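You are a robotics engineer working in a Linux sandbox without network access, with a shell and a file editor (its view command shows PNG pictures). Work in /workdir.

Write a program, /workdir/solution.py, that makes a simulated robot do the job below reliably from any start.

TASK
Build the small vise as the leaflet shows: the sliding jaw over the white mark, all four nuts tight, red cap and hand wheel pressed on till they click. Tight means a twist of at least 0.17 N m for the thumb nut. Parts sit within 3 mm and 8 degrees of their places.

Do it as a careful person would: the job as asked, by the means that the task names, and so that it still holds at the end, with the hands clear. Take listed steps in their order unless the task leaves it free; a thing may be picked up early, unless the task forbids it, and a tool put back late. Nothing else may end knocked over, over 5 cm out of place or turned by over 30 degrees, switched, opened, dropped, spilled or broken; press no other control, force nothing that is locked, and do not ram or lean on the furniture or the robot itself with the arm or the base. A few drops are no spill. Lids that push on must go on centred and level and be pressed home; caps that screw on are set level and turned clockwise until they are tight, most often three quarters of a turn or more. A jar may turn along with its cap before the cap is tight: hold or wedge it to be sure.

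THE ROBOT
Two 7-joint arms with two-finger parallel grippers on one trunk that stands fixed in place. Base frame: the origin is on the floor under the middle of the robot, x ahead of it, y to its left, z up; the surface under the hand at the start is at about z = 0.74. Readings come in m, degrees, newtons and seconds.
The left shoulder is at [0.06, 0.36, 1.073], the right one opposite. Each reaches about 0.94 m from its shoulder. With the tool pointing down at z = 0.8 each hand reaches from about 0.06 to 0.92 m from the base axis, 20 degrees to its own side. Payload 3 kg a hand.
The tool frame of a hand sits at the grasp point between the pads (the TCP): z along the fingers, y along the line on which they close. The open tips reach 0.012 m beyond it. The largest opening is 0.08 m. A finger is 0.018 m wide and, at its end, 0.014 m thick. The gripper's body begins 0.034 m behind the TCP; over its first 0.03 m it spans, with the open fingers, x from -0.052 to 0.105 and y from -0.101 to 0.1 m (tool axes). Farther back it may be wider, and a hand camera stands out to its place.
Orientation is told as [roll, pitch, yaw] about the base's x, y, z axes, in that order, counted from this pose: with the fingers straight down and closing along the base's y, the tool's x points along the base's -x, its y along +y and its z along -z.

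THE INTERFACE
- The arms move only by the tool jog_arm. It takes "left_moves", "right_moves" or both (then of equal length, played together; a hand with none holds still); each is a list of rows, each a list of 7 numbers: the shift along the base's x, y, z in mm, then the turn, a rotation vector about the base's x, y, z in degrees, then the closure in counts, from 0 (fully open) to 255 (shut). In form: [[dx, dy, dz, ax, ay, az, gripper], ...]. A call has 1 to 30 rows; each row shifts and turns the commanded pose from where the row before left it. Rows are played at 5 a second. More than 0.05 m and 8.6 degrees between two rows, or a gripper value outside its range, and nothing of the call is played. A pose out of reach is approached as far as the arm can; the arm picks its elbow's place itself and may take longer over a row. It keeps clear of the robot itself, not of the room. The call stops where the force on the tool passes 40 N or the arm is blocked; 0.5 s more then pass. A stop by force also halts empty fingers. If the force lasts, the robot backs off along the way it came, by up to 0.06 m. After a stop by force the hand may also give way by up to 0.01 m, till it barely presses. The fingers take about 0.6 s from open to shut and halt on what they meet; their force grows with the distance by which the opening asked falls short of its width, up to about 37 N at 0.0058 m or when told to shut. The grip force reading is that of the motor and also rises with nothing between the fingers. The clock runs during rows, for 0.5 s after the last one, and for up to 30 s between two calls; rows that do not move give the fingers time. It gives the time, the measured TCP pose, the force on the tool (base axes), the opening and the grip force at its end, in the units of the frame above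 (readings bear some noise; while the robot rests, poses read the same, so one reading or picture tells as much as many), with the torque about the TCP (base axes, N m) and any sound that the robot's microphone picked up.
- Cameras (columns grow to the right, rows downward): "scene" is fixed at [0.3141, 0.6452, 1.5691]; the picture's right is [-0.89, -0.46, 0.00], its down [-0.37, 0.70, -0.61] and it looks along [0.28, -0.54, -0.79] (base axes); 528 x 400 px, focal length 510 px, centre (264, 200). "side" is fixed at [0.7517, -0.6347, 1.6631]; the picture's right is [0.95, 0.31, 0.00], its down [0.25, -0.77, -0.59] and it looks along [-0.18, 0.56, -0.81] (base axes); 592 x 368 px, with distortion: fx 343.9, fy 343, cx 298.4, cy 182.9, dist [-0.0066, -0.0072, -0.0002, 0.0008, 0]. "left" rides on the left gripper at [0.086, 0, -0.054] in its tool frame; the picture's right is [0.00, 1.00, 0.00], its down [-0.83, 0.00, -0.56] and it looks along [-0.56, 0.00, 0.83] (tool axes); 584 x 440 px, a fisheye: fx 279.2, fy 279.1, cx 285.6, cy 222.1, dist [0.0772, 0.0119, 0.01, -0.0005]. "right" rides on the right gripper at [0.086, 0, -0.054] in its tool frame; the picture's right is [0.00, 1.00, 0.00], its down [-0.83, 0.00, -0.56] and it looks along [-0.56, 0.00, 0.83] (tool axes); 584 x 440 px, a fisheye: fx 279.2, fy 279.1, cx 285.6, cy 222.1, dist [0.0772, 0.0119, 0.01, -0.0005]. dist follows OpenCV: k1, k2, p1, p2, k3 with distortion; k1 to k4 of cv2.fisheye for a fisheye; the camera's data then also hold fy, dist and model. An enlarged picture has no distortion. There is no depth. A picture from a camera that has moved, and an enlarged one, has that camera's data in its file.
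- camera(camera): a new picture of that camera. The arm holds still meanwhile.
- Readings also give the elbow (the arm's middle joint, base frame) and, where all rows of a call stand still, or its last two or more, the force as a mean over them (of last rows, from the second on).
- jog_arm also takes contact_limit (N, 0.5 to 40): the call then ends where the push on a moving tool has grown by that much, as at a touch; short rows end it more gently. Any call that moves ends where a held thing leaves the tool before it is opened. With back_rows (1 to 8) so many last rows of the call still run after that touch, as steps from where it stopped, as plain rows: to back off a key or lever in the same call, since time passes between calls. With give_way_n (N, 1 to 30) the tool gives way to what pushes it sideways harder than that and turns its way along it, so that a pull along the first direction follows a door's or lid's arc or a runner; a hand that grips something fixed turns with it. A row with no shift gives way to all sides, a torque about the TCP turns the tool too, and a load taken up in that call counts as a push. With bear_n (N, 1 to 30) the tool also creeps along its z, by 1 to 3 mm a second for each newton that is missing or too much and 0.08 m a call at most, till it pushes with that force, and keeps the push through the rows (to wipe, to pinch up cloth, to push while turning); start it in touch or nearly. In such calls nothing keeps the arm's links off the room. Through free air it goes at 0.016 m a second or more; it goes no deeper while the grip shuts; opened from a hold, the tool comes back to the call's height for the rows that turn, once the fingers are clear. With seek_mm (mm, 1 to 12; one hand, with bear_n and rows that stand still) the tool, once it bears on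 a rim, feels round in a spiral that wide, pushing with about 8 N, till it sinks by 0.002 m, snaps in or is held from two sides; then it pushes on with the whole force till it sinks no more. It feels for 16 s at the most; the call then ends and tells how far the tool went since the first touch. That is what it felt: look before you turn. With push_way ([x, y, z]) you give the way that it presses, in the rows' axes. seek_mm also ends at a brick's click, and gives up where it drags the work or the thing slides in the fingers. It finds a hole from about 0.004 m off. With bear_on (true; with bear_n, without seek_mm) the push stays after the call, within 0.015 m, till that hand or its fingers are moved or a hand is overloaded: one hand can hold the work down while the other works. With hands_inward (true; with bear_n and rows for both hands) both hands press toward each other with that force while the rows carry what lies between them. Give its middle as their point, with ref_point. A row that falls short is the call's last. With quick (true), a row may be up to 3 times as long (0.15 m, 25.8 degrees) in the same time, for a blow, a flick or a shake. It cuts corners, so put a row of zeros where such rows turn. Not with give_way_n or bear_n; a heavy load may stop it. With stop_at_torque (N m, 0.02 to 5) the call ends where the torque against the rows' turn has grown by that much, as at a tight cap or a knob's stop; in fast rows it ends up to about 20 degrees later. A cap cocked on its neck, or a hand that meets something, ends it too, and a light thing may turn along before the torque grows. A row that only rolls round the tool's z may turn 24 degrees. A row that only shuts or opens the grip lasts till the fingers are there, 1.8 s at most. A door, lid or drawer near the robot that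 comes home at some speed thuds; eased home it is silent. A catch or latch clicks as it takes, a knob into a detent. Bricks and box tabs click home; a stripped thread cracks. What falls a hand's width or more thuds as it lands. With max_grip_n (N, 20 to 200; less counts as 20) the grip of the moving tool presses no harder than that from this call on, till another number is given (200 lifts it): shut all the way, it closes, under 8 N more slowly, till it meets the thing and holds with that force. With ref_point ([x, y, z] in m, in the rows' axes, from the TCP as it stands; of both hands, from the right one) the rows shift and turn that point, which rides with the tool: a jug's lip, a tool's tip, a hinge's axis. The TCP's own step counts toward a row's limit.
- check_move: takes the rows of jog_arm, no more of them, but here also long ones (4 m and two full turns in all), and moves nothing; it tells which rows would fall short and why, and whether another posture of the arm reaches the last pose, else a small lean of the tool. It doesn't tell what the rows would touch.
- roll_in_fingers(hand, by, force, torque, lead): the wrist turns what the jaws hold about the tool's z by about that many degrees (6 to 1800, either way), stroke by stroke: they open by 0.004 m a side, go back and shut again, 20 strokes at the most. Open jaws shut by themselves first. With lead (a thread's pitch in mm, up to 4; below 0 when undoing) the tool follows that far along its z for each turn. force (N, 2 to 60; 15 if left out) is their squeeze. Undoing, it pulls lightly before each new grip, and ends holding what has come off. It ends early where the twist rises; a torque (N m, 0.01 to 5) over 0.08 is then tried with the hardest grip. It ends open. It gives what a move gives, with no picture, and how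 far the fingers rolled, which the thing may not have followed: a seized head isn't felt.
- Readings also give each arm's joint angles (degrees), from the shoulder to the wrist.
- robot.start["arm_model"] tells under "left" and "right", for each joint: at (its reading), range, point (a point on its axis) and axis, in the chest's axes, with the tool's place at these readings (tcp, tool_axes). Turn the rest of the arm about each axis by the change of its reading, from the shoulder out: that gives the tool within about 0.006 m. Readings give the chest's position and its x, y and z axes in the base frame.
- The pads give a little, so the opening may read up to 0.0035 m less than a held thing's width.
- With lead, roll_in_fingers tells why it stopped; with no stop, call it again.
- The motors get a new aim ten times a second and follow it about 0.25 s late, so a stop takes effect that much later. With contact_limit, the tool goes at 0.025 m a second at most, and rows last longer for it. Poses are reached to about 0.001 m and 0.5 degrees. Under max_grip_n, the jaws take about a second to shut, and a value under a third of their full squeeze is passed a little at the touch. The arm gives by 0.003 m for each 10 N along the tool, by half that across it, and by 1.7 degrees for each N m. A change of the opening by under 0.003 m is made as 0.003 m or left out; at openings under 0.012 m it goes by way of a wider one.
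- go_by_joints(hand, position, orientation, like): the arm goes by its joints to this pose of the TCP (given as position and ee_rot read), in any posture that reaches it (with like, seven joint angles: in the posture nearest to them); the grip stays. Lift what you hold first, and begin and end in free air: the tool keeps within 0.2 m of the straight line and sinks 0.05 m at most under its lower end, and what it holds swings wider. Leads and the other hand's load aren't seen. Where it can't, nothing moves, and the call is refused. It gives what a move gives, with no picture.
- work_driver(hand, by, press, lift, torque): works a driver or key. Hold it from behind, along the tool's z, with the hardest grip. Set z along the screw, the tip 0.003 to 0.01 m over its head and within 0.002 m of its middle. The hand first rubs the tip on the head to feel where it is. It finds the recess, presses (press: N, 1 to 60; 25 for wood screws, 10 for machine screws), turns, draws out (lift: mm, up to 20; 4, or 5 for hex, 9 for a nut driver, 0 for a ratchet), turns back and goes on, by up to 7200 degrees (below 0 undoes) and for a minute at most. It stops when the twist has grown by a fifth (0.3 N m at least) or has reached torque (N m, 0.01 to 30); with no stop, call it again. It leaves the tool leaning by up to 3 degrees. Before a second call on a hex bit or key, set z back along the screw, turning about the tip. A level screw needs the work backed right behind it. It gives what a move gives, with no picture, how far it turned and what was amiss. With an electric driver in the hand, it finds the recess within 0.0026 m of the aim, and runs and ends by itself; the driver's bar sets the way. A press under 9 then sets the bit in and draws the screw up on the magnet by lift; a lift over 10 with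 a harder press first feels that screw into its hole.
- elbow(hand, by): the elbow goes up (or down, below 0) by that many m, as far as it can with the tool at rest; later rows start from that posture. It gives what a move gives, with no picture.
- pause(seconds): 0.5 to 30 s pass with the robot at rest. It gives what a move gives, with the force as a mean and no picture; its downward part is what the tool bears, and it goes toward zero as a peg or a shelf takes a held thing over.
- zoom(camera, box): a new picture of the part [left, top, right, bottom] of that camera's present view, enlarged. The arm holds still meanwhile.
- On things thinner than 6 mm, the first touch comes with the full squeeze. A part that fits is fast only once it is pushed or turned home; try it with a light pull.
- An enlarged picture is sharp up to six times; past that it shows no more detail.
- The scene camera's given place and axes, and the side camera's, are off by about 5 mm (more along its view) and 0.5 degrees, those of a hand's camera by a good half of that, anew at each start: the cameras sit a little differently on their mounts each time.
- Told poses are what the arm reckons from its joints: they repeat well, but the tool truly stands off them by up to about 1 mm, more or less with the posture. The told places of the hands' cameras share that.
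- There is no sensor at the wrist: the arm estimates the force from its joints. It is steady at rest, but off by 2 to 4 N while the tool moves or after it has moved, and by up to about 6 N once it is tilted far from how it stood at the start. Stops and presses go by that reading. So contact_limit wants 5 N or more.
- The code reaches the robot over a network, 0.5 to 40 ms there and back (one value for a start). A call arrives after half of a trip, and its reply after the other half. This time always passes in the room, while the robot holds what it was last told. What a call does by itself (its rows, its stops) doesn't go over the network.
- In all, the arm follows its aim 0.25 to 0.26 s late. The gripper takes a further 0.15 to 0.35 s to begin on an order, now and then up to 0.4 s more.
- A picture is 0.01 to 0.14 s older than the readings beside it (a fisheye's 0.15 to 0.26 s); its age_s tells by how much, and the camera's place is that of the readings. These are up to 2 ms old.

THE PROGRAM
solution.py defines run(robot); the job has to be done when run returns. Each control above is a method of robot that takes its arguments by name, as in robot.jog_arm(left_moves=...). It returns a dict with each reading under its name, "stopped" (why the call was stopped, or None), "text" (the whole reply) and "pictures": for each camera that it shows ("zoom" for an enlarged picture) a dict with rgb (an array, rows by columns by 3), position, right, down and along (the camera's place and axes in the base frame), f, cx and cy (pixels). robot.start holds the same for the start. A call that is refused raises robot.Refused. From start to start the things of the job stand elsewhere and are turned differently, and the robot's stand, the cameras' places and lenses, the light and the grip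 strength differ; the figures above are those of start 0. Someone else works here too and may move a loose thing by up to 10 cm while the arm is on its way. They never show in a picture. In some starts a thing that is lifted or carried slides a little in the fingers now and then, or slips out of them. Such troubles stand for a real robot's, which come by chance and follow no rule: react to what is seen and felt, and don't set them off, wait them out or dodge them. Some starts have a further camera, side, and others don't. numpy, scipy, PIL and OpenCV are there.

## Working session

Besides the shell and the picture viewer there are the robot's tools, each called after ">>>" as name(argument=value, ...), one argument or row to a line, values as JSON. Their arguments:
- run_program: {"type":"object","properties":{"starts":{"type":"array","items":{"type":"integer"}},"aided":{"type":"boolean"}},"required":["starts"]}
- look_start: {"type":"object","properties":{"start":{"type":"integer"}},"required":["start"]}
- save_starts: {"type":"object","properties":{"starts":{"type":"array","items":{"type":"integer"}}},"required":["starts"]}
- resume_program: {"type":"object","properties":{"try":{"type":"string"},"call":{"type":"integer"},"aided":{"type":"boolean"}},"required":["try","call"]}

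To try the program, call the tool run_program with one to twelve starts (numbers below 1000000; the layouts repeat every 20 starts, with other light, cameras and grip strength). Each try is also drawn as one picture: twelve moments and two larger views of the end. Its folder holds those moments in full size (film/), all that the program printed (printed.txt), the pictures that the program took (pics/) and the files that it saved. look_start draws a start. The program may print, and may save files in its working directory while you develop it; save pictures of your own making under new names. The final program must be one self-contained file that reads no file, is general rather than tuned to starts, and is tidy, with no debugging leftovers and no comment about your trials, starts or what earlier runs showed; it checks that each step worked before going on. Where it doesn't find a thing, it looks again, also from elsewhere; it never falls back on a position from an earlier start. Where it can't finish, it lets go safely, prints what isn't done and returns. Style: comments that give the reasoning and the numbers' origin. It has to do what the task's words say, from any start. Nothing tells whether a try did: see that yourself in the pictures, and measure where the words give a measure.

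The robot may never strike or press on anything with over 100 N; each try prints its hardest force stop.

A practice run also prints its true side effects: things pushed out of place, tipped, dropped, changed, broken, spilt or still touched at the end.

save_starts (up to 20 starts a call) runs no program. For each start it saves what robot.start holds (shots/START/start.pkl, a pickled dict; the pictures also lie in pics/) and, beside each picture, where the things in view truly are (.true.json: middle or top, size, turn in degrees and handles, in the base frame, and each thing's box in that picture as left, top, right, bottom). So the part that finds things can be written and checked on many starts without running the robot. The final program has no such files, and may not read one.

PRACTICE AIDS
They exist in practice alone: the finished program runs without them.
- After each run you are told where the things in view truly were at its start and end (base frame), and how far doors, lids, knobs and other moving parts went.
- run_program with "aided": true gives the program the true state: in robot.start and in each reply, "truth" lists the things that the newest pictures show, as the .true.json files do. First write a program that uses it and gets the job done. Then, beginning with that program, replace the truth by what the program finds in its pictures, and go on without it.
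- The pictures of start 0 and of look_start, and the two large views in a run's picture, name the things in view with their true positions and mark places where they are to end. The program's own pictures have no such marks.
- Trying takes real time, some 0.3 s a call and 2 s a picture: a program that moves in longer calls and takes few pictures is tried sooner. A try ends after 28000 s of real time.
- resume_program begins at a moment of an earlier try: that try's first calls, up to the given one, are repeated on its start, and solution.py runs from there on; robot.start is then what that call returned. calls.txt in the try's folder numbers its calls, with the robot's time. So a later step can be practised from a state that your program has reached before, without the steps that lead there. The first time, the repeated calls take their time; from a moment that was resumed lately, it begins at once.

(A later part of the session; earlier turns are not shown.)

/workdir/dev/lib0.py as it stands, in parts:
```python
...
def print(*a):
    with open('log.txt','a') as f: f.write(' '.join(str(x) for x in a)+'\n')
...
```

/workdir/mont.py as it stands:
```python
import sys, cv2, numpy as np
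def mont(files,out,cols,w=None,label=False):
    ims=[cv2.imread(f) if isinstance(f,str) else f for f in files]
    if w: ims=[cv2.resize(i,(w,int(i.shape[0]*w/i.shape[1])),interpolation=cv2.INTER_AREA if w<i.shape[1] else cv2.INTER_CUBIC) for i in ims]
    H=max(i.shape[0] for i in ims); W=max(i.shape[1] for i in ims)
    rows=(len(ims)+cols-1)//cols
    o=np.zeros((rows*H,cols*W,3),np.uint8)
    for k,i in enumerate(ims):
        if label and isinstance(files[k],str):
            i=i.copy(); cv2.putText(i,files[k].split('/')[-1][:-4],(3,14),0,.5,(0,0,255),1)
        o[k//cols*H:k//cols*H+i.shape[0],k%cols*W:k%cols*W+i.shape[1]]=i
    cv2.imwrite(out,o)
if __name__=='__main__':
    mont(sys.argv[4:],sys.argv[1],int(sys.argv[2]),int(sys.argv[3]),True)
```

>>> run_program(
  starts=[81,82,84,85,87,88,90,92,93,95,97,98],
)

```text
start 81: the program ran to its end; ended at 1696 s after 643 calls; force stops 0; side effects: none; picture: runs/041_start81/film.png
truly, at the start (base frame, m): blue vise bed middle [0.561, 0.015, 0.779], turned -139.0 degrees; vise spindle middle [0.62, 0.311, 0.77], turned 179.0 degrees; bronze saddle middle [0.525, 0.317, 0.789], turned 180.0 degrees; fixed jaw middle [0.46, 0.425, 0.771], turned -176.0 degrees; sliding jaw middle [0.45, 0.307, 0.771], turned -91.0 degrees; spindle keep middle [0.449, 0.229, 0.763], turned -91.0 degrees; copper jaw face middle [0.546, 0.371, 0.768], turned 103.0 degrees; copper jaw face middle [0.688, 0.303, 0.752], turned 124.0 degrees; thumb nut middle [0.399, -0.144, 0.747], turned 54.0 degrees; thumb nut middle [0.606, -0.312, 0.763], turned -101.0 degrees; thumb nut middle [0.616, -0.132, 0.75], turned -152.0 degrees; thumb nut middle [0.567, -0.136, 0.75], turned -158.0 degrees; retaining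 cap middle [0.658, -0.176, 0.763], turned -132.0 degrees; hand wheel middle [0.618, -0.272, 0.774], turned -73.0 degrees; fittings board middle [0.537, -0.232, 0.748], turned -89.0 degrees; jaw board middle [0.52, 0.313, 0.754], turned -91.0 degrees
truly, at the end (base frame, m): blue vise bed middle [0.561, 0.014, 0.779], turned -139.0 degrees; vise spindle middle [0.541, -0.002, 0.775], turned -49.0 degrees; bronze saddle middle [0.543, -0.001, 0.789], turned -139.0 degrees; fixed jaw middle [0.621, 0.066, 0.797], turned -139.0 degrees; sliding jaw middle [0.544, 0.001, 0.797], turned -139.0 degrees; spindle keep middle [0.498, -0.04, 0.789], turned -140.0 degrees; copper jaw face middle [0.563, 0.016, 0.8], turned 40.0 degrees; copper jaw face middle [0.606, 0.053, 0.8], turned -139.0 degrees; thumb nut middle [0.641, 0.05, 0.819], turned 104.0 degrees; thumb nut middle [0.607, 0.089, 0.819], turned -109.0 degrees; thumb nut middle [0.481, -0.02, 0.803], turned -165.0 degrees; thumb nut middle [0.515, -0.06, 0.803], turned -170.0 degrees; retaining cap middle [0.543, -0.001, 0.819], turned -116.0 degrees; hand wheel middle [0.461, -0.072, 0.775], turned 130.0 degrees; blue work t-shirt middle [0.573, -0.503, 0.793], its own corners (two of the hem, then the upper outer ends) [[0.492, -0.486, 0.742], [0.515, -0.484, 0.741], [0.496, -0.54, 0.763], [0.489, -0.515, 0.741]], the middle of its top edge [0.601, -0.512, 0.841], 10% lying open; yellow polishing cloth middle [0.579, 0.537, 0.759], its own corners [[0.715, 0.52, 0.741], [0.591, 0.496, 0.741], [0.47, 0.611, 0.741], [0.553, 0.481, 0.742]], 21% lying open
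The vise is built.

start 82: the program ran to its end; ended at 1780 s after 740 calls; force stops 0; side effects: none; picture: runs/041_start82/film.png
truly, at the start (base frame, m): blue vise bed middle [0.648, -0.028, 0.779], turned -10.0 degrees; vise spindle middle [0.707, 0.228, 0.77], turned 170.0 degrees; bronze saddle middle [0.619, 0.242, 0.789], turned -174.0 degrees; fixed jaw middle [0.503, 0.349, 0.771], turned 36.0 degrees; sliding jaw middle [0.538, 0.249, 0.771], turned -99.0 degrees; spindle keep middle [0.482, 0.189, 0.763], turned -90.0 degrees; copper jaw face middle [0.658, 0.335, 0.768], turned 59.0 degrees; copper jaw face middle [0.596, 0.36, 0.768], turned 126.0 degrees; thumb nut middle [0.656, -0.179, 0.752], turned -46.0 degrees; thumb nut middle [0.445, -0.214, 0.75], turned 58.0 degrees; thumb nut middle [0.567, -0.322, 0.763], turned 77.0 degrees; thumb nut middle [0.591, -0.278, 0.763], turned 81.0 degrees; retaining cap middle [0.716, -0.196, 0.747], turned 178.0 degrees; hand wheel middle [0.668, -0.314, 0.774], turned -68.0 degrees; fittings board middle [0.585, -0.279, 0.748], turned -86.0 degrees; jaw board middle [0.608, 0.245, 0.754], turned -99.0 degrees
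truly, at the end (base frame, m): blue vise bed middle [0.648, -0.028, 0.779], turned -10.0 degrees; vise spindle middle [0.673, -0.033, 0.775], turned -100.0 degrees; bronze saddle middle [0.671, -0.033, 0.789], turned 170.0 degrees; fixed jaw middle [0.57, -0.015, 0.797], turned -10.0 degrees; sliding jaw middle [0.669, -0.032, 0.797], turned -10.0 degrees; spindle keep middle [0.73, -0.042, 0.789], turned -10.0 degrees; copper jaw face middle [0.59, -0.019, 0.8], turned -10.0 degrees; copper jaw face middle [0.646, -0.027, 0.8], turned 170.0 degrees; thumb nut middle [0.734, -0.017, 0.803], turned -145.0 degrees; thumb nut middle [0.725, -0.069, 0.803], turned 178.0 degrees; thumb nut middle [0.56, -0.04, 0.819], turned 88.0 degrees; thumb nut middle [0.569, 0.012, 0.819], turned 89.0 degrees; retaining cap middle [0.671, -0.033, 0.819], turned -138.0 degrees; hand wheel middle [0.777, -0.051, 0.775], turned 80.0 degrees; blue work t-shirt middle [0.623, -0.553, 0.793], its own corners (two of the hem, then the upper outer ends) [[0.541, -0.536, 0.742], [0.565, -0.534, 0.741], [0.546, -0.59, 0.763], [0.538, -0.565, 0.741]], the middle of its top edge [0.651, -0.562, 0.841], 10% lying open; yellow polishing cloth middle [0.63, 0.487, 0.759], its own corners [[0.765, 0.47, 0.741], [0.641, 0.446, 0.741], [0.52, 0.561, 0.741], [0.603, 0.431, 0.742]], 21% lying open
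face: the vise is no longer where it was seen
The vise is built.

start 84: the program ran to its end; ended at 1998 s after 892 calls; force stops 1, the hardest at 40 N; side effects: none; picture: runs/041_start84/film.png
truly, at the start (base frame, m): blue vise bed middle [0.472, -0.03, 0.779], turned -81.0 degrees; vise spindle middle [0.569, 0.275, 0.77], turned -176.0 degrees; bronze saddle middle [0.48, 0.298, 0.789], turned -90.0 degrees; fixed jaw middle [0.421, 0.361, 0.771], turned 81.0 degrees; sliding jaw middle [0.388, 0.265, 0.771], turned -175.0 degrees; spindle keep middle [0.405, 0.179, 0.763], turned -86.0 degrees; copper jaw face middle [0.509, 0.371, 0.768], turned 44.0 degrees; copper jaw face middle [0.489, 0.242, 0.768], turned 77.0 degrees; thumb nut middle [0.613, -0.208, 0.75], turned -28.0 degrees; thumb nut middle [0.335, -0.322, 0.752], turned -81.0 degrees; thumb nut middle [0.489, -0.236, 0.763], turned -162.0 degrees; thumb nut middle [0.412, -0.321, 0.763], turned 117.0 degrees; retaining cap middle [0.578, -0.258, 0.763], turned 180.0 degrees; hand wheel middle [0.555, -0.33, 0.774], turned -76.0 degrees; fittings board middle [0.474, -0.291, 0.748], turned -89.0 degrees; jaw board middle [0.469, 0.268, 0.754], turned -86.0 degrees
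truly, at the end (base frame, m): blue vise bed middle [0.469, -0.019, 0.779], turned -80.0 degrees; vise spindle middle [0.473, -0.044, 0.775], turned -170.0 degrees; bronze saddle middle [0.473, -0.043, 0.789], turned -80.0 degrees; fixed jaw middle [0.456, 0.059, 0.797], turned -80.0 degrees; sliding jaw middle [0.472, -0.04, 0.797], turned -80.0 degrees; spindle keep middle [0.483, -0.101, 0.789], turned -80.0 degrees; copper jaw face middle [0.468, -0.017, 0.8], turned 100.0 degrees; copper jaw face middle [0.46, 0.04, 0.8], turned -80.0 degrees; thumb nut middle [0.458, -0.105, 0.803], turned 2.0 degrees; thumb nut middle [0.509, -0.096, 0.803], turned 71.0 degrees; thumb nut middle [0.48, 0.068, 0.819], turned -135.0 degrees; thumb nut middle [0.429, 0.06, 0.819], turned 153.0 degrees; retaining cap middle [0.473, -0.043, 0.819], turned -155.0 degrees; hand wheel middle [0.491, -0.148, 0.775], turned 142.0 degrees; blue work t-shirt middle [0.523, -0.553, 0.793], its own corners (two of the hem, then the upper outer ends) [[0.441, -0.536, 0.742], [0.465, -0.534, 0.741], [0.446, -0.59, 0.763], [0.438, -0.565, 0.741]], the middle of its top edge [0.551, -0.562, 0.841], 10% lying open; yellow polishing cloth middle [0.53, 0.487, 0.759], its own corners [[0.665, 0.47, 0.741], [0.541, 0.446, 0.741], [0.42, 0.561, 0.741], [0.503, 0.431, 0.742]], 21% lying open
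spindle: it does not go in
nut: it is no longer where it was seen
The vise is built.

start 85: the program ran to its end; ended at 2055 s after 922 calls; force stops 1, the hardest at 40 N; side effects: none; picture: runs/041_start85/film.png
truly, at the start (base frame, m): blue vise bed middle [0.456, 0.065, 0.779], turned 25.0 degrees; vise spindle middle [0.507, 0.324, 0.77], turned -176.0 degrees; bronze saddle middle [0.438, 0.263, 0.789], turned 140.0 degrees; fixed jaw middle [0.366, 0.4, 0.771], turned 75.0 degrees; sliding jaw middle [0.338, 0.303, 0.771], turned -85.0 degrees; spindle keep middle [0.354, 0.201, 0.763], turned -120.0 degrees; copper jaw face middle [0.437, 0.339, 0.768], turned 93.0 degrees; copper jaw face middle [0.583, 0.373, 0.752], turned -15.0 degrees; thumb nut middle [0.453, -0.106, 0.747], turned 166.0 degrees; thumb nut middle [0.293, -0.304, 0.747], turned 139.0 degrees; thumb nut middle [0.449, -0.259, 0.763], turned 104.0 degrees; thumb nut middle [0.349, -0.243, 0.763], turned 21.0 degrees; retaining cap middle [0.506, -0.327, 0.747], turned -122.0 degrees; hand wheel middle [0.537, -0.27, 0.774], turned -74.0 degrees; vise leaflet middle [0.786, -0.087, 0.873], turned -80.0 degrees; jaw board middle [0.407, 0.316, 0.754], turned -85.0 degrees
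truly, at the end (base frame, m): blue vise bed middle [0.455, 0.065, 0.779], turned 25.0 degrees; vise spindle middle [0.478, 0.075, 0.775], turned -66.0 degrees; bronze saddle middle [0.477, 0.074, 0.789], turned -155.0 degrees; fixed jaw middle [0.383, 0.033, 0.797], turned 23.0 degrees; sliding jaw middle [0.474, 0.074, 0.797], turned 24.0 degrees; spindle keep middle [0.531, 0.1, 0.789], turned -155.0 degrees; copper jaw face middle [0.401, 0.04, 0.8], turned 23.0 degrees; copper jaw face middle [0.453, 0.064, 0.8], turned -156.0 degrees; thumb nut middle [0.541, 0.076, 0.803], turned 48.0 degrees; thumb nut middle [0.52, 0.123, 0.803], turned -174.0 degrees; thumb nut middle [0.39, 0.006, 0.819], turned 128.0 degrees; thumb nut middle [0.368, 0.054, 0.819], turned 16.0 degrees; retaining cap middle [0.477, 0.074, 0.819], turned -144.0 degrees; hand wheel middle [0.575, 0.119, 0.775], turned -66.0 degrees; blue work t-shirt middle [0.474, -0.502, 0.79], its own corners (two of the hem, then the upper outer ends) [[0.392, -0.486, 0.742], [0.415, -0.484, 0.741], [0.396, -0.541, 0.763], [0.388, -0.515, 0.741]], the middle of its top edge [0.501, -0.508, 0.839], 11% lying open; yellow polishing cloth middle [0.479, 0.537, 0.759], its own corners [[0.615, 0.52, 0.741], [0.491, 0.496, 0.741], [0.37, 0.611, 0.741], [0.453, 0.481, 0.742]], 21% lying open
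nut: it has slipped from the fingers
nut: it is no longer where it was seen
nut: the arm was stopped on its way
nut: it is no longer where it was seen
The vise is built.

start 87: the program ran to its end; ended at 2111 s after 1017 calls; force stops 0; side effects: none; picture: runs/041_start87/film.png
truly, at the start (base frame, m): blue vise bed middle [0.623, -0.135, 0.779], turned 74.0 degrees; vise spindle middle [0.681, 0.122, 0.77], turned -177.0 degrees; bronze saddle middle [0.631, 0.085, 0.789], turned 131.0 degrees; fixed jaw middle [0.439, 0.206, 0.768], turned -140.0 degrees; sliding jaw middle [0.512, 0.104, 0.771], turned -86.0 degrees; spindle keep middle [0.552, 0.024, 0.763], turned -86.0 degrees; copper jaw face middle [0.584, 0.22, 0.768], turned -144.0 degrees; copper jaw face middle [0.605, 0.126, 0.768], turned 94.0 degrees; thumb nut middle [0.701, -0.374, 0.763], turned -167.0 degrees; thumb nut middle [0.417, -0.454, 0.747], turned 37.0 degrees; thumb nut middle [0.546, -0.349, 0.763], turned 14.0 degrees; thumb nut middle [0.692, -0.531, 0.75], turned -164.0 degrees; retaining cap middle [0.516, -0.41, 0.763], turned 171.0 degrees; hand wheel middle [0.66, -0.471, 0.774], turned -76.0 degrees; fittings board middle [0.58, -0.43, 0.748], turned -90.0 degrees; jaw board middle [0.581, 0.116, 0.754], turned -86.0 degrees
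truly, at the end (base frame, m): blue vise bed middle [0.561, -0.175, 0.779], turned 75.0 degrees; vise spindle middle [0.568, -0.151, 0.775], turned -16.0 degrees; bronze saddle middle [0.567, -0.153, 0.789], turned 75.0 degrees; fixed jaw middle [0.541, -0.251, 0.797], turned 75.0 degrees; sliding jaw middle [0.566, -0.155, 0.797], turned 75.0 degrees; spindle keep middle [0.583, -0.096, 0.789], turned -106.0 degrees; copper jaw face middle [0.56, -0.178, 0.8], turned -105.0 degrees; copper jaw face middle [0.546, -0.232, 0.8], turned 75.0 degrees; thumb nut middle [0.514, -0.249, 0.819], turned -39.0 degrees; thumb nut middle [0.558, -0.088, 0.803], turned -86.0 degrees; thumb nut middle [0.564, -0.263, 0.819], turned 14.0 degrees; thumb nut middle [0.608, -0.102, 0.803], turned -42.0 degrees; retaining cap middle [0.567, -0.153, 0.819], turned -158.0 degrees; hand wheel middle [0.596, -0.049, 0.775], turned -16.0 degrees; fittings board middle [0.58, -0.43, 0.748], turned -90.0 degrees; blue work t-shirt middle [0.623, -0.701, 0.785], its own corners (two of the hem, then the upper outer ends) [[0.541, -0.686, 0.742], [0.565, -0.685, 0.741], [0.543, -0.743, 0.763], [0.538, -0.715, 0.741]], the middle of its top edge [0.65, -0.699, 0.83], 11% lying open
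nut: it has slipped from the fingers
nut: it is no longer where it was seen
nut: the arm was stopped on its way
nut: it has slipped from the fingers
The vise is built.

start 88: the program ran to its end; ended at 2130 s after 1007 calls; force stops 1, the hardest at 40 N; side effects: none; picture: runs/041_start88/film.png
truly, at the start (base frame, m): blue vise bed middle [0.537, -0.119, 0.779], turned 6.0 degrees; vise spindle middle [0.577, 0.106, 0.77], turned 177.0 degrees; bronze saddle middle [0.519, 0.03, 0.789], turned -22.0 degrees; fixed jaw middle [0.334, 0.22, 0.764], turned -26.0 degrees; sliding jaw middle [0.409, 0.088, 0.771], turned 98.0 degrees; spindle keep middle [0.635, 0.065, 0.747], turned -26.0 degrees; copper jaw face middle [0.482, 0.209, 0.768], turned 0.0 degrees; copper jaw face middle [0.33, 0.023, 0.746], turned 130.0 degrees; thumb nut middle [0.442, -0.48, 0.763], turned 145.0 degrees; thumb nut middle [0.357, -0.492, 0.747], turned 116.0 degrees; thumb nut middle [0.369, -0.39, 0.75], turned -158.0 degrees; thumb nut middle [0.479, -0.559, 0.747], turned -22.0 degrees; retaining cap middle [0.542, -0.405, 0.763], turned -141.0 degrees; hand wheel middle [0.577, -0.487, 0.774], turned -81.0 degrees; fittings board middle [0.502, -0.437, 0.748], turned -97.0 degrees; vise leaflet middle [0.812, -0.049, 0.873], turned -94.0 degrees
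truly, at the end (base frame, m): blue vise bed middle [0.511, -0.121, 0.779], turned 3.0 degrees; vise spindle middle [0.537, -0.119, 0.775], turned -87.0 degrees; bronze saddle middle [0.534, -0.12, 0.789], turned 3.0 degrees; fixed jaw middle [0.432, -0.124, 0.797], turned 2.0 degrees; sliding jaw middle [0.531, -0.12, 0.797], turned 3.0 degrees; spindle keep middle [0.594, -0.117, 0.789], turned 3.0 degrees; copper jaw face middle [0.452, -0.123, 0.8], turned 2.0 degrees; copper jaw face middle [0.507, -0.121, 0.8], turned -177.0 degrees; thumb nut middle [0.428, -0.151, 0.819], turned -179.0 degrees; thumb nut middle [0.426, -0.099, 0.819], turned 164.0 degrees; thumb nut middle [0.593, -0.091, 0.803], turned -151.0 degrees; thumb nut middle [0.595, -0.143, 0.803], turned 27.0 degrees; retaining cap middle [0.534, -0.12, 0.819], turned -109.0 degrees; hand wheel middle [0.643, -0.114, 0.775], turned -87.0 degrees; blue work t-shirt middle [0.523, -0.703, 0.793], its own corners (two of the hem, then the upper outer ends) [[0.442, -0.686, 0.742], [0.465, -0.684, 0.741], [0.446, -0.74, 0.763], [0.439, -0.715, 0.741]], the middle of its top edge [0.551, -0.712, 0.841], 10% lying open; fittings board middle [0.502, -0.437, 0.748], turned -97.0 degrees
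fixed jaw: the arm was stopped on its way
face: the fingers did not close on it as planned
face: it is no longer where it was seen
The vise is built.

start 90: the program ran to its end; ended at 1976 s after 903 calls; force stops 1, the hardest at 44 N; side effects: none; picture: runs/041_start90/film.png
truly, at the start (base frame, m): blue vise bed middle [0.535, 0.03, 0.779], turned -14.0 degrees; vise spindle middle [0.58, 0.315, 0.77], turned 180.0 degrees; bronze saddle middle [0.633, 0.394, 0.773], turned -84.0 degrees; fixed jaw middle [0.393, 0.422, 0.771], turned 6.0 degrees; sliding jaw middle [0.426, 0.3, 0.771], turned 120.0 degrees; spindle keep middle [0.335, 0.219, 0.747], turned 8.0 degrees; copper jaw face middle [0.514, 0.34, 0.768], turned -103.0 degrees; copper jaw face middle [0.523, 0.288, 0.768], turned 65.0 degrees; thumb nut middle [0.573, -0.274, 0.763], turned 174.0 degrees; thumb nut middle [0.648, -0.274, 0.747], turned 156.0 degrees; thumb nut middle [0.506, -0.224, 0.763], turned 178.0 degrees; thumb nut middle [0.605, -0.186, 0.749], turned 104.0 degrees; retaining cap middle [0.395, -0.232, 0.763], turned -159.0 degrees; hand wheel middle [0.568, -0.321, 0.774], turned -80.0 degrees; fittings board middle [0.493, -0.272, 0.748], turned -96.0 degrees; jaw board middle [0.48, 0.315, 0.754], turned -90.0 degrees
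truly, at the end (base frame, m): blue vise bed middle [0.469, 0.036, 0.779], turned -8.0 degrees; vise spindle middle [0.494, 0.033, 0.775], turned -98.0 degrees; bronze saddle middle [0.492, 0.033, 0.789], turned 172.0 degrees; fixed jaw middle [0.391, 0.047, 0.797], turned -9.0 degrees; sliding jaw middle [0.489, 0.033, 0.797], turned -7.0 degrees; spindle keep middle [0.552, 0.025, 0.789], turned -8.0 degrees; copper jaw face middle [0.465, 0.036, 0.8], turned 173.0 degrees; copper jaw face middle [0.41, 0.045, 0.8], turned -9.0 degrees; thumb nut middle [0.39, 0.074, 0.819], turned -167.0 degrees; thumb nut middle [0.555, 0.05, 0.803], turned -40.0 degrees; thumb nut middle [0.383, 0.022, 0.819], turned -167.0 degrees; thumb nut middle [0.548, -0.001, 0.803], turned 55.0 degrees; retaining cap middle [0.492, 0.033, 0.819], turned -137.0 degrees; hand wheel middle [0.6, 0.018, 0.775], turned -99.0 degrees; blue work t-shirt middle [0.523, -0.503, 0.793], its own corners (two of the hem, then the upper outer ends) [[0.441, -0.486, 0.742], [0.465, -0.484, 0.741], [0.446, -0.54, 0.763], [0.438, -0.515, 0.741]], the middle of its top edge [0.551, -0.512, 0.841], 10% lying open; yellow polishing cloth middle [0.53, 0.537, 0.759], its own corners [[0.665, 0.52, 0.741], [0.541, 0.496, 0.741], [0.42, 0.611, 0.741], [0.503, 0.481, 0.742]], 21% lying open
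nut: it is no longer where it was seen
The vise is built.

start 92: the program ran to its end; ended at 1639 s after 679 calls; force stops 0; side effects: none; picture: runs/041_start92/film.png
truly, at the start (base frame, m): blue vise bed middle [0.51, -0.081, 0.779], turned -143.0 degrees; vise spindle middle [0.618, 0.213, 0.77], turned 178.0 degrees; bronze saddle middle [0.571, 0.148, 0.789], turned 29.0 degrees; fixed jaw middle [0.411, 0.313, 0.771], turned -38.0 degrees; sliding jaw middle [0.677, 0.234, 0.755], turned 167.0 degrees; spindle keep middle [0.446, 0.132, 0.763], turned -91.0 degrees; copper jaw face middle [0.52, 0.294, 0.768], turned 179.0 degrees; copper jaw face middle [0.419, 0.233, 0.768], turned -125.0 degrees; thumb nut middle [0.55, -0.274, 0.763], turned -116.0 degrees; thumb nut middle [0.502, -0.377, 0.763], turned -58.0 degrees; thumb nut middle [0.67, -0.296, 0.75], turned 66.0 degrees; thumb nut middle [0.4, -0.364, 0.75], turned 108.0 degrees; retaining cap middle [0.419, -0.427, 0.747], turned -115.0 degrees; hand wheel middle [0.615, -0.37, 0.774], turned -72.0 degrees; fittings board middle [0.535, -0.329, 0.748], turned -90.0 degrees; jaw board middle [0.518, 0.215, 0.754], turned -91.0 degrees
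truly, at the end (base frame, m): blue vise bed middle [0.51, -0.081, 0.779], turned -143.0 degrees; vise spindle middle [0.489, -0.097, 0.775], turned 127.0 degrees; bronze saddle middle [0.49, -0.096, 0.789], turned 37.0 degrees; fixed jaw middle [0.573, -0.033, 0.797], turned -143.0 degrees; sliding jaw middle [0.493, -0.094, 0.797], turned -143.0 degrees; spindle keep middle [0.444, -0.133, 0.789], turned -143.0 degrees; copper jaw face middle [0.512, -0.081, 0.8], turned 37.0 degrees; copper jaw face middle [0.558, -0.045, 0.8], turned -143.0 degrees; thumb nut middle [0.561, -0.01, 0.819], turned -114.0 degrees; thumb nut middle [0.592, -0.051, 0.819], turned -46.0 degrees; thumb nut middle [0.46, -0.152, 0.803], turned -90.0 degrees; thumb nut middle [0.428, -0.111, 0.803], turned 166.0 degrees; retaining cap middle [0.49, -0.096, 0.819], turned -144.0 degrees; hand wheel middle [0.405, -0.161, 0.775], turned 127.0 degrees; blue work t-shirt middle [0.573, -0.603, 0.793], its own corners (two of the hem, then the upper outer ends) [[0.492, -0.586, 0.742], [0.515, -0.584, 0.741], [0.496, -0.64, 0.763], [0.489, -0.615, 0.741]], the middle of its top edge [0.601, -0.612, 0.841], 10% lying open; yellow polishing cloth middle [0.58, 0.437, 0.759], its own corners [[0.715, 0.42, 0.741], [0.591, 0.396, 0.741], [0.47, 0.511, 0.741], [0.553, 0.381, 0.742]], 21% lying open
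saddle: it has slipped from the fingers
The vise is built.

start 93: the program ran to its end; ended at 1740 s after 678 calls; force stops 0; side effects: none; picture: runs/041_start93/film.png
truly, at the start (base frame, m): blue vise bed middle [0.645, -0.02, 0.779], turned -162.0 degrees; vise spindle middle [0.658, 0.256, 0.77], turned -175.0 degrees; bronze saddle middle [0.614, 0.226, 0.789], turned -66.0 degrees; fixed jaw middle [0.466, 0.313, 0.771], turned 51.0 degrees; sliding jaw middle [0.49, 0.232, 0.771], turned -84.0 degrees; spindle keep middle [0.539, 0.152, 0.763], turned 112.0 degrees; copper jaw face middle [0.687, 0.351, 0.752], turned 3.0 degrees; copper jaw face middle [0.572, 0.356, 0.768], turned 75.0 degrees; thumb nut middle [0.532, -0.304, 0.763], turned 44.0 degrees; thumb nut middle [0.493, -0.195, 0.75], turned -46.0 degrees; thumb nut middle [0.438, -0.337, 0.75], turned 70.0 degrees; thumb nut middle [0.681, -0.282, 0.763], turned 47.0 degrees; retaining cap middle [0.539, -0.214, 0.763], turned 132.0 degrees; hand wheel middle [0.653, -0.342, 0.774], turned -77.0 degrees; jaw board middle [0.559, 0.246, 0.754], turned -84.0 degrees; fittings board middle [0.576, -0.296, 0.748], turned -94.0 degrees
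truly, at the end (base frame, m): blue vise bed middle [0.645, -0.021, 0.779], turned -162.0 degrees; vise spindle middle [0.621, -0.029, 0.775], turned 107.0 degrees; bronze saddle middle [0.623, -0.028, 0.789], turned -162.0 degrees; fixed jaw middle [0.72, 0.003, 0.797], turned -163.0 degrees; sliding jaw middle [0.625, -0.027, 0.797], turned -162.0 degrees; spindle keep middle [0.565, -0.045, 0.789], turned 17.0 degrees; copper jaw face middle [0.648, -0.02, 0.8], turned 17.0 degrees; copper jaw face middle [0.701, -0.003, 0.8], turned -163.0 degrees; thumb nut middle [0.717, 0.029, 0.819], turned 55.0 degrees; thumb nut middle [0.558, -0.021, 0.803], turned -121.0 degrees; thumb nut middle [0.573, -0.071, 0.803], turned 175.0 degrees; thumb nut middle [0.733, -0.021, 0.819], turned 37.0 degrees; retaining cap middle [0.623, -0.028, 0.819], turned 144.0 degrees; hand wheel middle [0.52, -0.06, 0.775], turned -72.0 degrees; blue work t-shirt middle [0.623, -0.553, 0.793], its own corners (two of the hem, then the upper outer ends) [[0.541, -0.536, 0.742], [0.565, -0.534, 0.741], [0.546, -0.59, 0.763], [0.538, -0.565, 0.741]], the middle of its top edge [0.651, -0.562, 0.841], 11% lying open; yellow polishing cloth middle [0.63, 0.487, 0.759], its own corners [[0.765, 0.47, 0.741], [0.641, 0.446, 0.741], [0.52, 0.561, 0.741], [0.603, 0.431, 0.742]], 21% lying open
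The vise is built.

start 95: the program ran to its end; ended at 1916 s after 855 calls; force stops 0; side effects: none; picture: runs/041_start95/film.png
truly, at the start (base frame, m): blue vise bed middle [0.643, 0.001, 0.779], turned 7.0 degrees; vise spindle middle [0.681, 0.298, 0.77], turned 177.0 degrees; bronze saddle middle [0.585, 0.205, 0.789], turned 139.0 degrees; fixed jaw middle [0.552, 0.378, 0.771], turned 167.0 degrees; sliding jaw middle [0.511, 0.295, 0.771], turned -91.0 degrees; spindle keep middle [0.482, 0.204, 0.763], turned 85.0 degrees; copper jaw face middle [0.621, 0.271, 0.768], turned 71.0 degrees; copper jaw face middle [0.731, 0.256, 0.752], turned 125.0 degrees; thumb nut middle [0.629, -0.356, 0.747], turned -79.0 degrees; thumb nut middle [0.695, -0.327, 0.747], turned 77.0 degrees; thumb nut middle [0.677, -0.148, 0.763], turned -48.0 degrees; thumb nut middle [0.611, -0.134, 0.752], turned -175.0 degrees; retaining cap middle [0.455, -0.246, 0.763], turned 165.0 degrees; hand wheel middle [0.659, -0.271, 0.774], turned -73.0 degrees; jaw board middle [0.581, 0.3, 0.754], turned -91.0 degrees; fittings board middle [0.576, -0.236, 0.748], turned -86.0 degrees
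truly, at the end (base frame, m): blue vise bed middle [0.643, 0.001, 0.779], turned 7.0 degrees; vise spindle middle [0.668, 0.004, 0.775], turned -83.0 degrees; bronze saddle middle [0.668, 0.003, 0.789], turned -173.0 degrees; fixed jaw middle [0.565, -0.01, 0.797], turned 7.0 degrees; sliding jaw middle [0.664, 0.003, 0.797], turned 8.0 degrees; spindle keep middle [0.725, 0.011, 0.789], turned 7.0 degrees; copper jaw face middle [0.584, -0.007, 0.8], turned 7.0 degrees; copper jaw face middle [0.641, 0.0, 0.8], turned -172.0 degrees; thumb nut middle [0.722, 0.036, 0.803], turned -77.0 degrees; thumb nut middle [0.556, 0.016, 0.819], turned -174.0 degrees; thumb nut middle [0.563, -0.035, 0.819], turned -30.0 degrees; thumb nut middle [0.729, -0.015, 0.803], turned -179.0 degrees; retaining cap middle [0.668, 0.003, 0.819], turned 173.0 degrees; hand wheel middle [0.774, 0.016, 0.775], turned 97.0 degrees; blue work t-shirt middle [0.623, -0.502, 0.791], its own corners (two of the hem, then the upper outer ends) [[0.541, -0.486, 0.742], [0.565, -0.484, 0.741], [0.545, -0.541, 0.763], [0.538, -0.515, 0.741]], the middle of its top edge [0.65, -0.511, 0.842], 11% lying open; yellow polishing cloth middle [0.63, 0.537, 0.759], its own corners [[0.765, 0.52, 0.741], [0.641, 0.496, 0.741], [0.52, 0.611, 0.741], [0.603, 0.481, 0.742]], 21% lying open
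nut: the fingers did not close on it as planned
nut: it has slipped from the fingers
face: it has slipped from the fingers
The vise is built.

start 97: the program ran to its end; ended at 1731 s after 713 calls; force stops 0; side effects: none; picture: runs/041_start97/film.png
truly, at the start (base frame, m): blue vise bed middle [0.493, 0.01, 0.779], turned -45.0 degrees; vise spindle middle [0.543, 0.265, 0.77], turned 179.0 degrees; bronze saddle middle [0.403, 0.155, 0.789], turned -49.0 degrees; fixed jaw middle [0.32, 0.341, 0.771], turned 44.0 degrees; sliding jaw middle [0.373, 0.259, 0.771], turned -90.0 degrees; spindle keep middle [0.32, 0.18, 0.763], turned 119.0 degrees; copper jaw face middle [0.451, 0.332, 0.768], turned -170.0 degrees; copper jaw face middle [0.455, 0.25, 0.768], turned 16.0 degrees; thumb nut middle [0.365, -0.264, 0.763], turned -152.0 degrees; thumb nut middle [0.307, -0.238, 0.75], turned -152.0 degrees; thumb nut middle [0.449, -0.252, 0.763], turned 177.0 degrees; thumb nut middle [0.554, -0.221, 0.763], turned 50.0 degrees; retaining cap middle [0.339, -0.428, 0.751], turned 21.0 degrees; hand wheel middle [0.515, -0.333, 0.774], turned -83.0 degrees; jaw board middle [0.443, 0.266, 0.754], turned -90.0 degrees; yellow polishing cloth middle [0.48, 0.487, 0.759], its own corners [[0.615, 0.47, 0.741], [0.491, 0.446, 0.741], [0.37, 0.561, 0.741], [0.453, 0.431, 0.742]], 21% lying open
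truly, at the end (base frame, m): blue vise bed middle [0.493, 0.01, 0.779], turned -45.0 degrees; vise spindle middle [0.51, -0.008, 0.775], turned -135.0 degrees; bronze saddle middle [0.51, -0.008, 0.789], turned -45.0 degrees; fixed jaw middle [0.437, 0.065, 0.797], turned -45.0 degrees; sliding jaw middle [0.507, -0.005, 0.797], turned -45.0 degrees; spindle keep middle [0.552, -0.05, 0.789], turned 135.0 degrees; copper jaw face middle [0.49, 0.011, 0.8], turned 135.0 degrees; copper jaw face middle [0.45, 0.051, 0.8], turned -45.0 degrees; thumb nut middle [0.533, -0.067, 0.803], turned -150.0 degrees; thumb nut middle [0.57, -0.03, 0.803], turned 106.0 degrees; thumb nut middle [0.451, 0.087, 0.819], turned -155.0 degrees; thumb nut middle [0.414, 0.05, 0.819], turned 68.0 degrees; retaining cap middle [0.51, -0.008, 0.819], turned 87.0 degrees; hand wheel middle [0.586, -0.082, 0.775], turned 45.0 degrees; blue work t-shirt middle [0.472, -0.552, 0.791], its own corners (two of the hem, then the upper outer ends) [[0.392, -0.536, 0.742], [0.415, -0.534, 0.741], [0.396, -0.59, 0.763], [0.389, -0.565, 0.741]], the middle of its top edge [0.499, -0.562, 0.843], 11% lying open; yellow polishing cloth middle [0.48, 0.487, 0.759], its own corners [[0.615, 0.47, 0.741], [0.491, 0.446, 0.741], [0.37, 0.561, 0.741], [0.453, 0.431, 0.742]], 21% lying open
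nut: the fingers met something
The vise is built.

start 98: the program ran to its end; ended at 1627 s after 626 calls; force stops 1, the hardest at 40 N; side effects: none; picture: runs/041_start98/film.png
truly, at the start (base frame, m): blue vise bed middle [0.565, -0.017, 0.779], turned -130.0 degrees; vise spindle middle [0.643, 0.267, 0.77], turned -178.0 degrees; bronze saddle middle [0.567, 0.206, 0.789], turned 73.0 degrees; fixed jaw middle [0.47, 0.373, 0.771], turned 140.0 degrees; sliding jaw middle [0.485, 0.26, 0.771], turned 6.0 degrees; spindle keep middle [0.476, 0.176, 0.763], turned -88.0 degrees; copper jaw face middle [0.567, 0.375, 0.768], turned -91.0 degrees; copper jaw face middle [0.574, 0.317, 0.768], turned 133.0 degrees; thumb nut middle [0.716, -0.227, 0.75], turned 40.0 degrees; thumb nut middle [0.528, -0.338, 0.763], turned 88.0 degrees; thumb nut middle [0.556, -0.182, 0.747], turned -55.0 degrees; thumb nut middle [0.443, -0.341, 0.75], turned 108.0 degrees; retaining cap middle [0.631, -0.184, 0.751], turned 13.0 degrees; hand wheel middle [0.66, -0.321, 0.774], turned -74.0 degrees; fittings board middle [0.58, -0.28, 0.748], turned -90.0 degrees; jaw board middle [0.543, 0.264, 0.754], turned -88.0 degrees
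truly, at the end (base frame, m): blue vise bed middle [0.563, -0.017, 0.779], turned -131.0 degrees; vise spindle middle [0.546, -0.036, 0.775], turned 139.0 degrees; bronze saddle middle [0.548, -0.033, 0.789], turned 49.0 degrees; fixed jaw middle [0.614, 0.043, 0.797], turned -131.0 degrees; sliding jaw middle [0.55, -0.031, 0.797], turned -132.0 degrees; spindle keep middle [0.509, -0.08, 0.789], turned -130.0 degrees; copper jaw face middle [0.566, -0.013, 0.8], turned 48.0 degrees; copper jaw face middle [0.602, 0.028, 0.8], turned -130.0 degrees; thumb nut middle [0.529, -0.096, 0.803], turned -99.0 degrees; thumb nut middle [0.598, 0.064, 0.819], turned 118.0 degrees; thumb nut middle [0.49, -0.063, 0.803], turned -116.0 degrees; thumb nut middle [0.638, 0.03, 0.819], turned 169.0 degrees; retaining cap middle [0.548, -0.033, 0.819], turned -129.0 degrees; hand wheel middle [0.477, -0.116, 0.775], turned 139.0 degrees; blue work t-shirt middle [0.623, -0.553, 0.793], its own corners (two of the hem, then the upper outer ends) [[0.542, -0.535, 0.742], [0.565, -0.534, 0.741], [0.546, -0.59, 0.763], [0.539, -0.565, 0.741]], the middle of its top edge [0.651, -0.562, 0.841], 10% lying open; yellow polishing cloth middle [0.63, 0.487, 0.759], its own corners [[0.765, 0.47, 0.741], [0.641, 0.446, 0.741], [0.52, 0.561, 0.741], [0.603, 0.431, 0.742]], 21% lying open
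The vise is built.
```

```bash
cd /workdir; cmp solution.py final_041.py && echo "solution = final_041"; for d in runs/041_start*; do cmp -s $d/solution.py solution.py || echo "differs $d"; done; grep -c "DEBUG\|open(\|pickle\|truth" solution.py; python /tmp/lint.py
cat > /tmp/meas.py <<'EOF'
import numpy as np
# start: bed xy, fixed jaw xy, keep xy, saddle xy, wheel xy (true, mm)
D={81:((561,14),(621,66),(498,-40),(543,-1),(461,-72)),82:((648,-28),(570,-15),(730,-42),(671,-33),(777,-51)),
84:((469,-19),(456,59),(483,-101),(473,-43),(491,-148)),85:((455,65),(383,33),(531,100),(477,74),(575,119)),
87:((561,-175),(541,-251),(583,-96),(567,-153),(596,-49)),88:((511,-121),(432,-124),(594,-117),(534,-120),(643,-114)),
90:((469,36),(391,47),(552,25),(492,33),(600,18)),92:((510,-81),(573,-33),(444,-133),(490,-96),(405,-161)),
93:((645,-21),(720,3),(565,-45),(623,-28),(520,-60)),95:((643,1),(565,-10),(725,11),(668,3),(774,16)),
97:((493,10),(437,65),(552,-50),(510,-8),(586,-82)),98:((563,-17),(614,43),(509,-80),(548,-33),(477,-116))}
for s,v in D.items():
    b,f,k,sa,w=map(np.array,v); u=(k-f)/np.linalg.norm(k-f)
    print(s,*[f"{n} {(p-b)@u:6.1f}" for n,p in(('fixed',f),('keep',k),('saddle',sa),('wheel',w))])
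EOF
python /tmp/meas.py; ls runs/041_start87/film; python mont.py /tmp/ends.png 4 420 $(for d in runs/041_start*; do ls $d/film/11_*; done)
```

```text
solution = final_041
0
unused local search {'score'}
unused def run
undefined set()
2075 lines; >120: 0 >130: 0 max 120
432 # The materials' hues as log(red / green), log(blue / green), measured against the hand's own grey.
497         light = np.log((cv2.GaussianBlur(np.float32(self.rgb), (0, 0), 1.2) + 4) / np.float32(self.grey + 4))
81 fixed  -79.4 keep   83.0 saddle   23.4 wheel  131.9
82 fixed  -79.1 keep   83.2 saddle   23.5 wheel  131.0
84 fixed  -79.1 keep   83.2 saddle   24.3 wheel  130.9
85 fixed  -78.8 keep   83.7 saddle   23.8 wheel  131.6
87 fixed  -78.6 keep   82.0 saddle   22.8 wheel  130.8
88 fixed  -79.1 keep   83.1 saddle   23.0 wheel  132.2
90 fixed  -78.8 keep   83.7 saddle   23.2 wheel  132.2
92 fixed  -79.2 keep   84.0 saddle   25.0 wheel  132.0
93 fixed  -78.7 keep   83.5 saddle   23.1 wheel  130.9
95 fixed  -78.8 keep   82.6 saddle   25.0 wheel  131.8
97 fixed  -78.5 keep   84.1 saddle   24.7 wheel  130.8
98 fixed  -78.7 keep   83.0 saddle   21.9 wheel  131.1
00_0s.png
01_36s.png
02_102s.png
03_180s.png
04_278s.png
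05_392s.png
06_488s.png
07_783s.png
08_1153s.png
09_1470s.png
10_1817s.png
11_2111s.png
```

View /workdir/runs/041_start87/film.png

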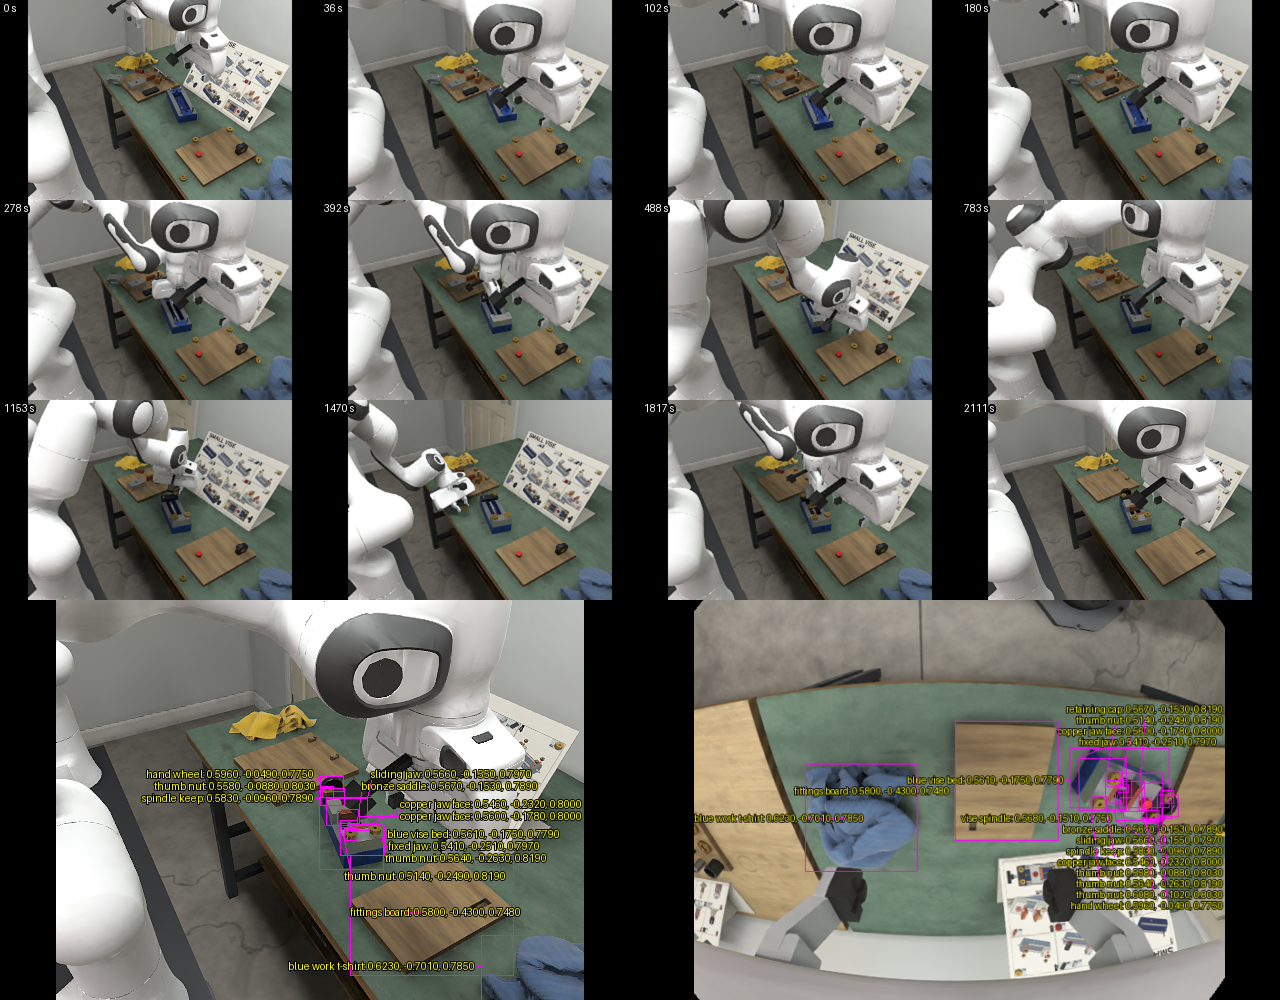

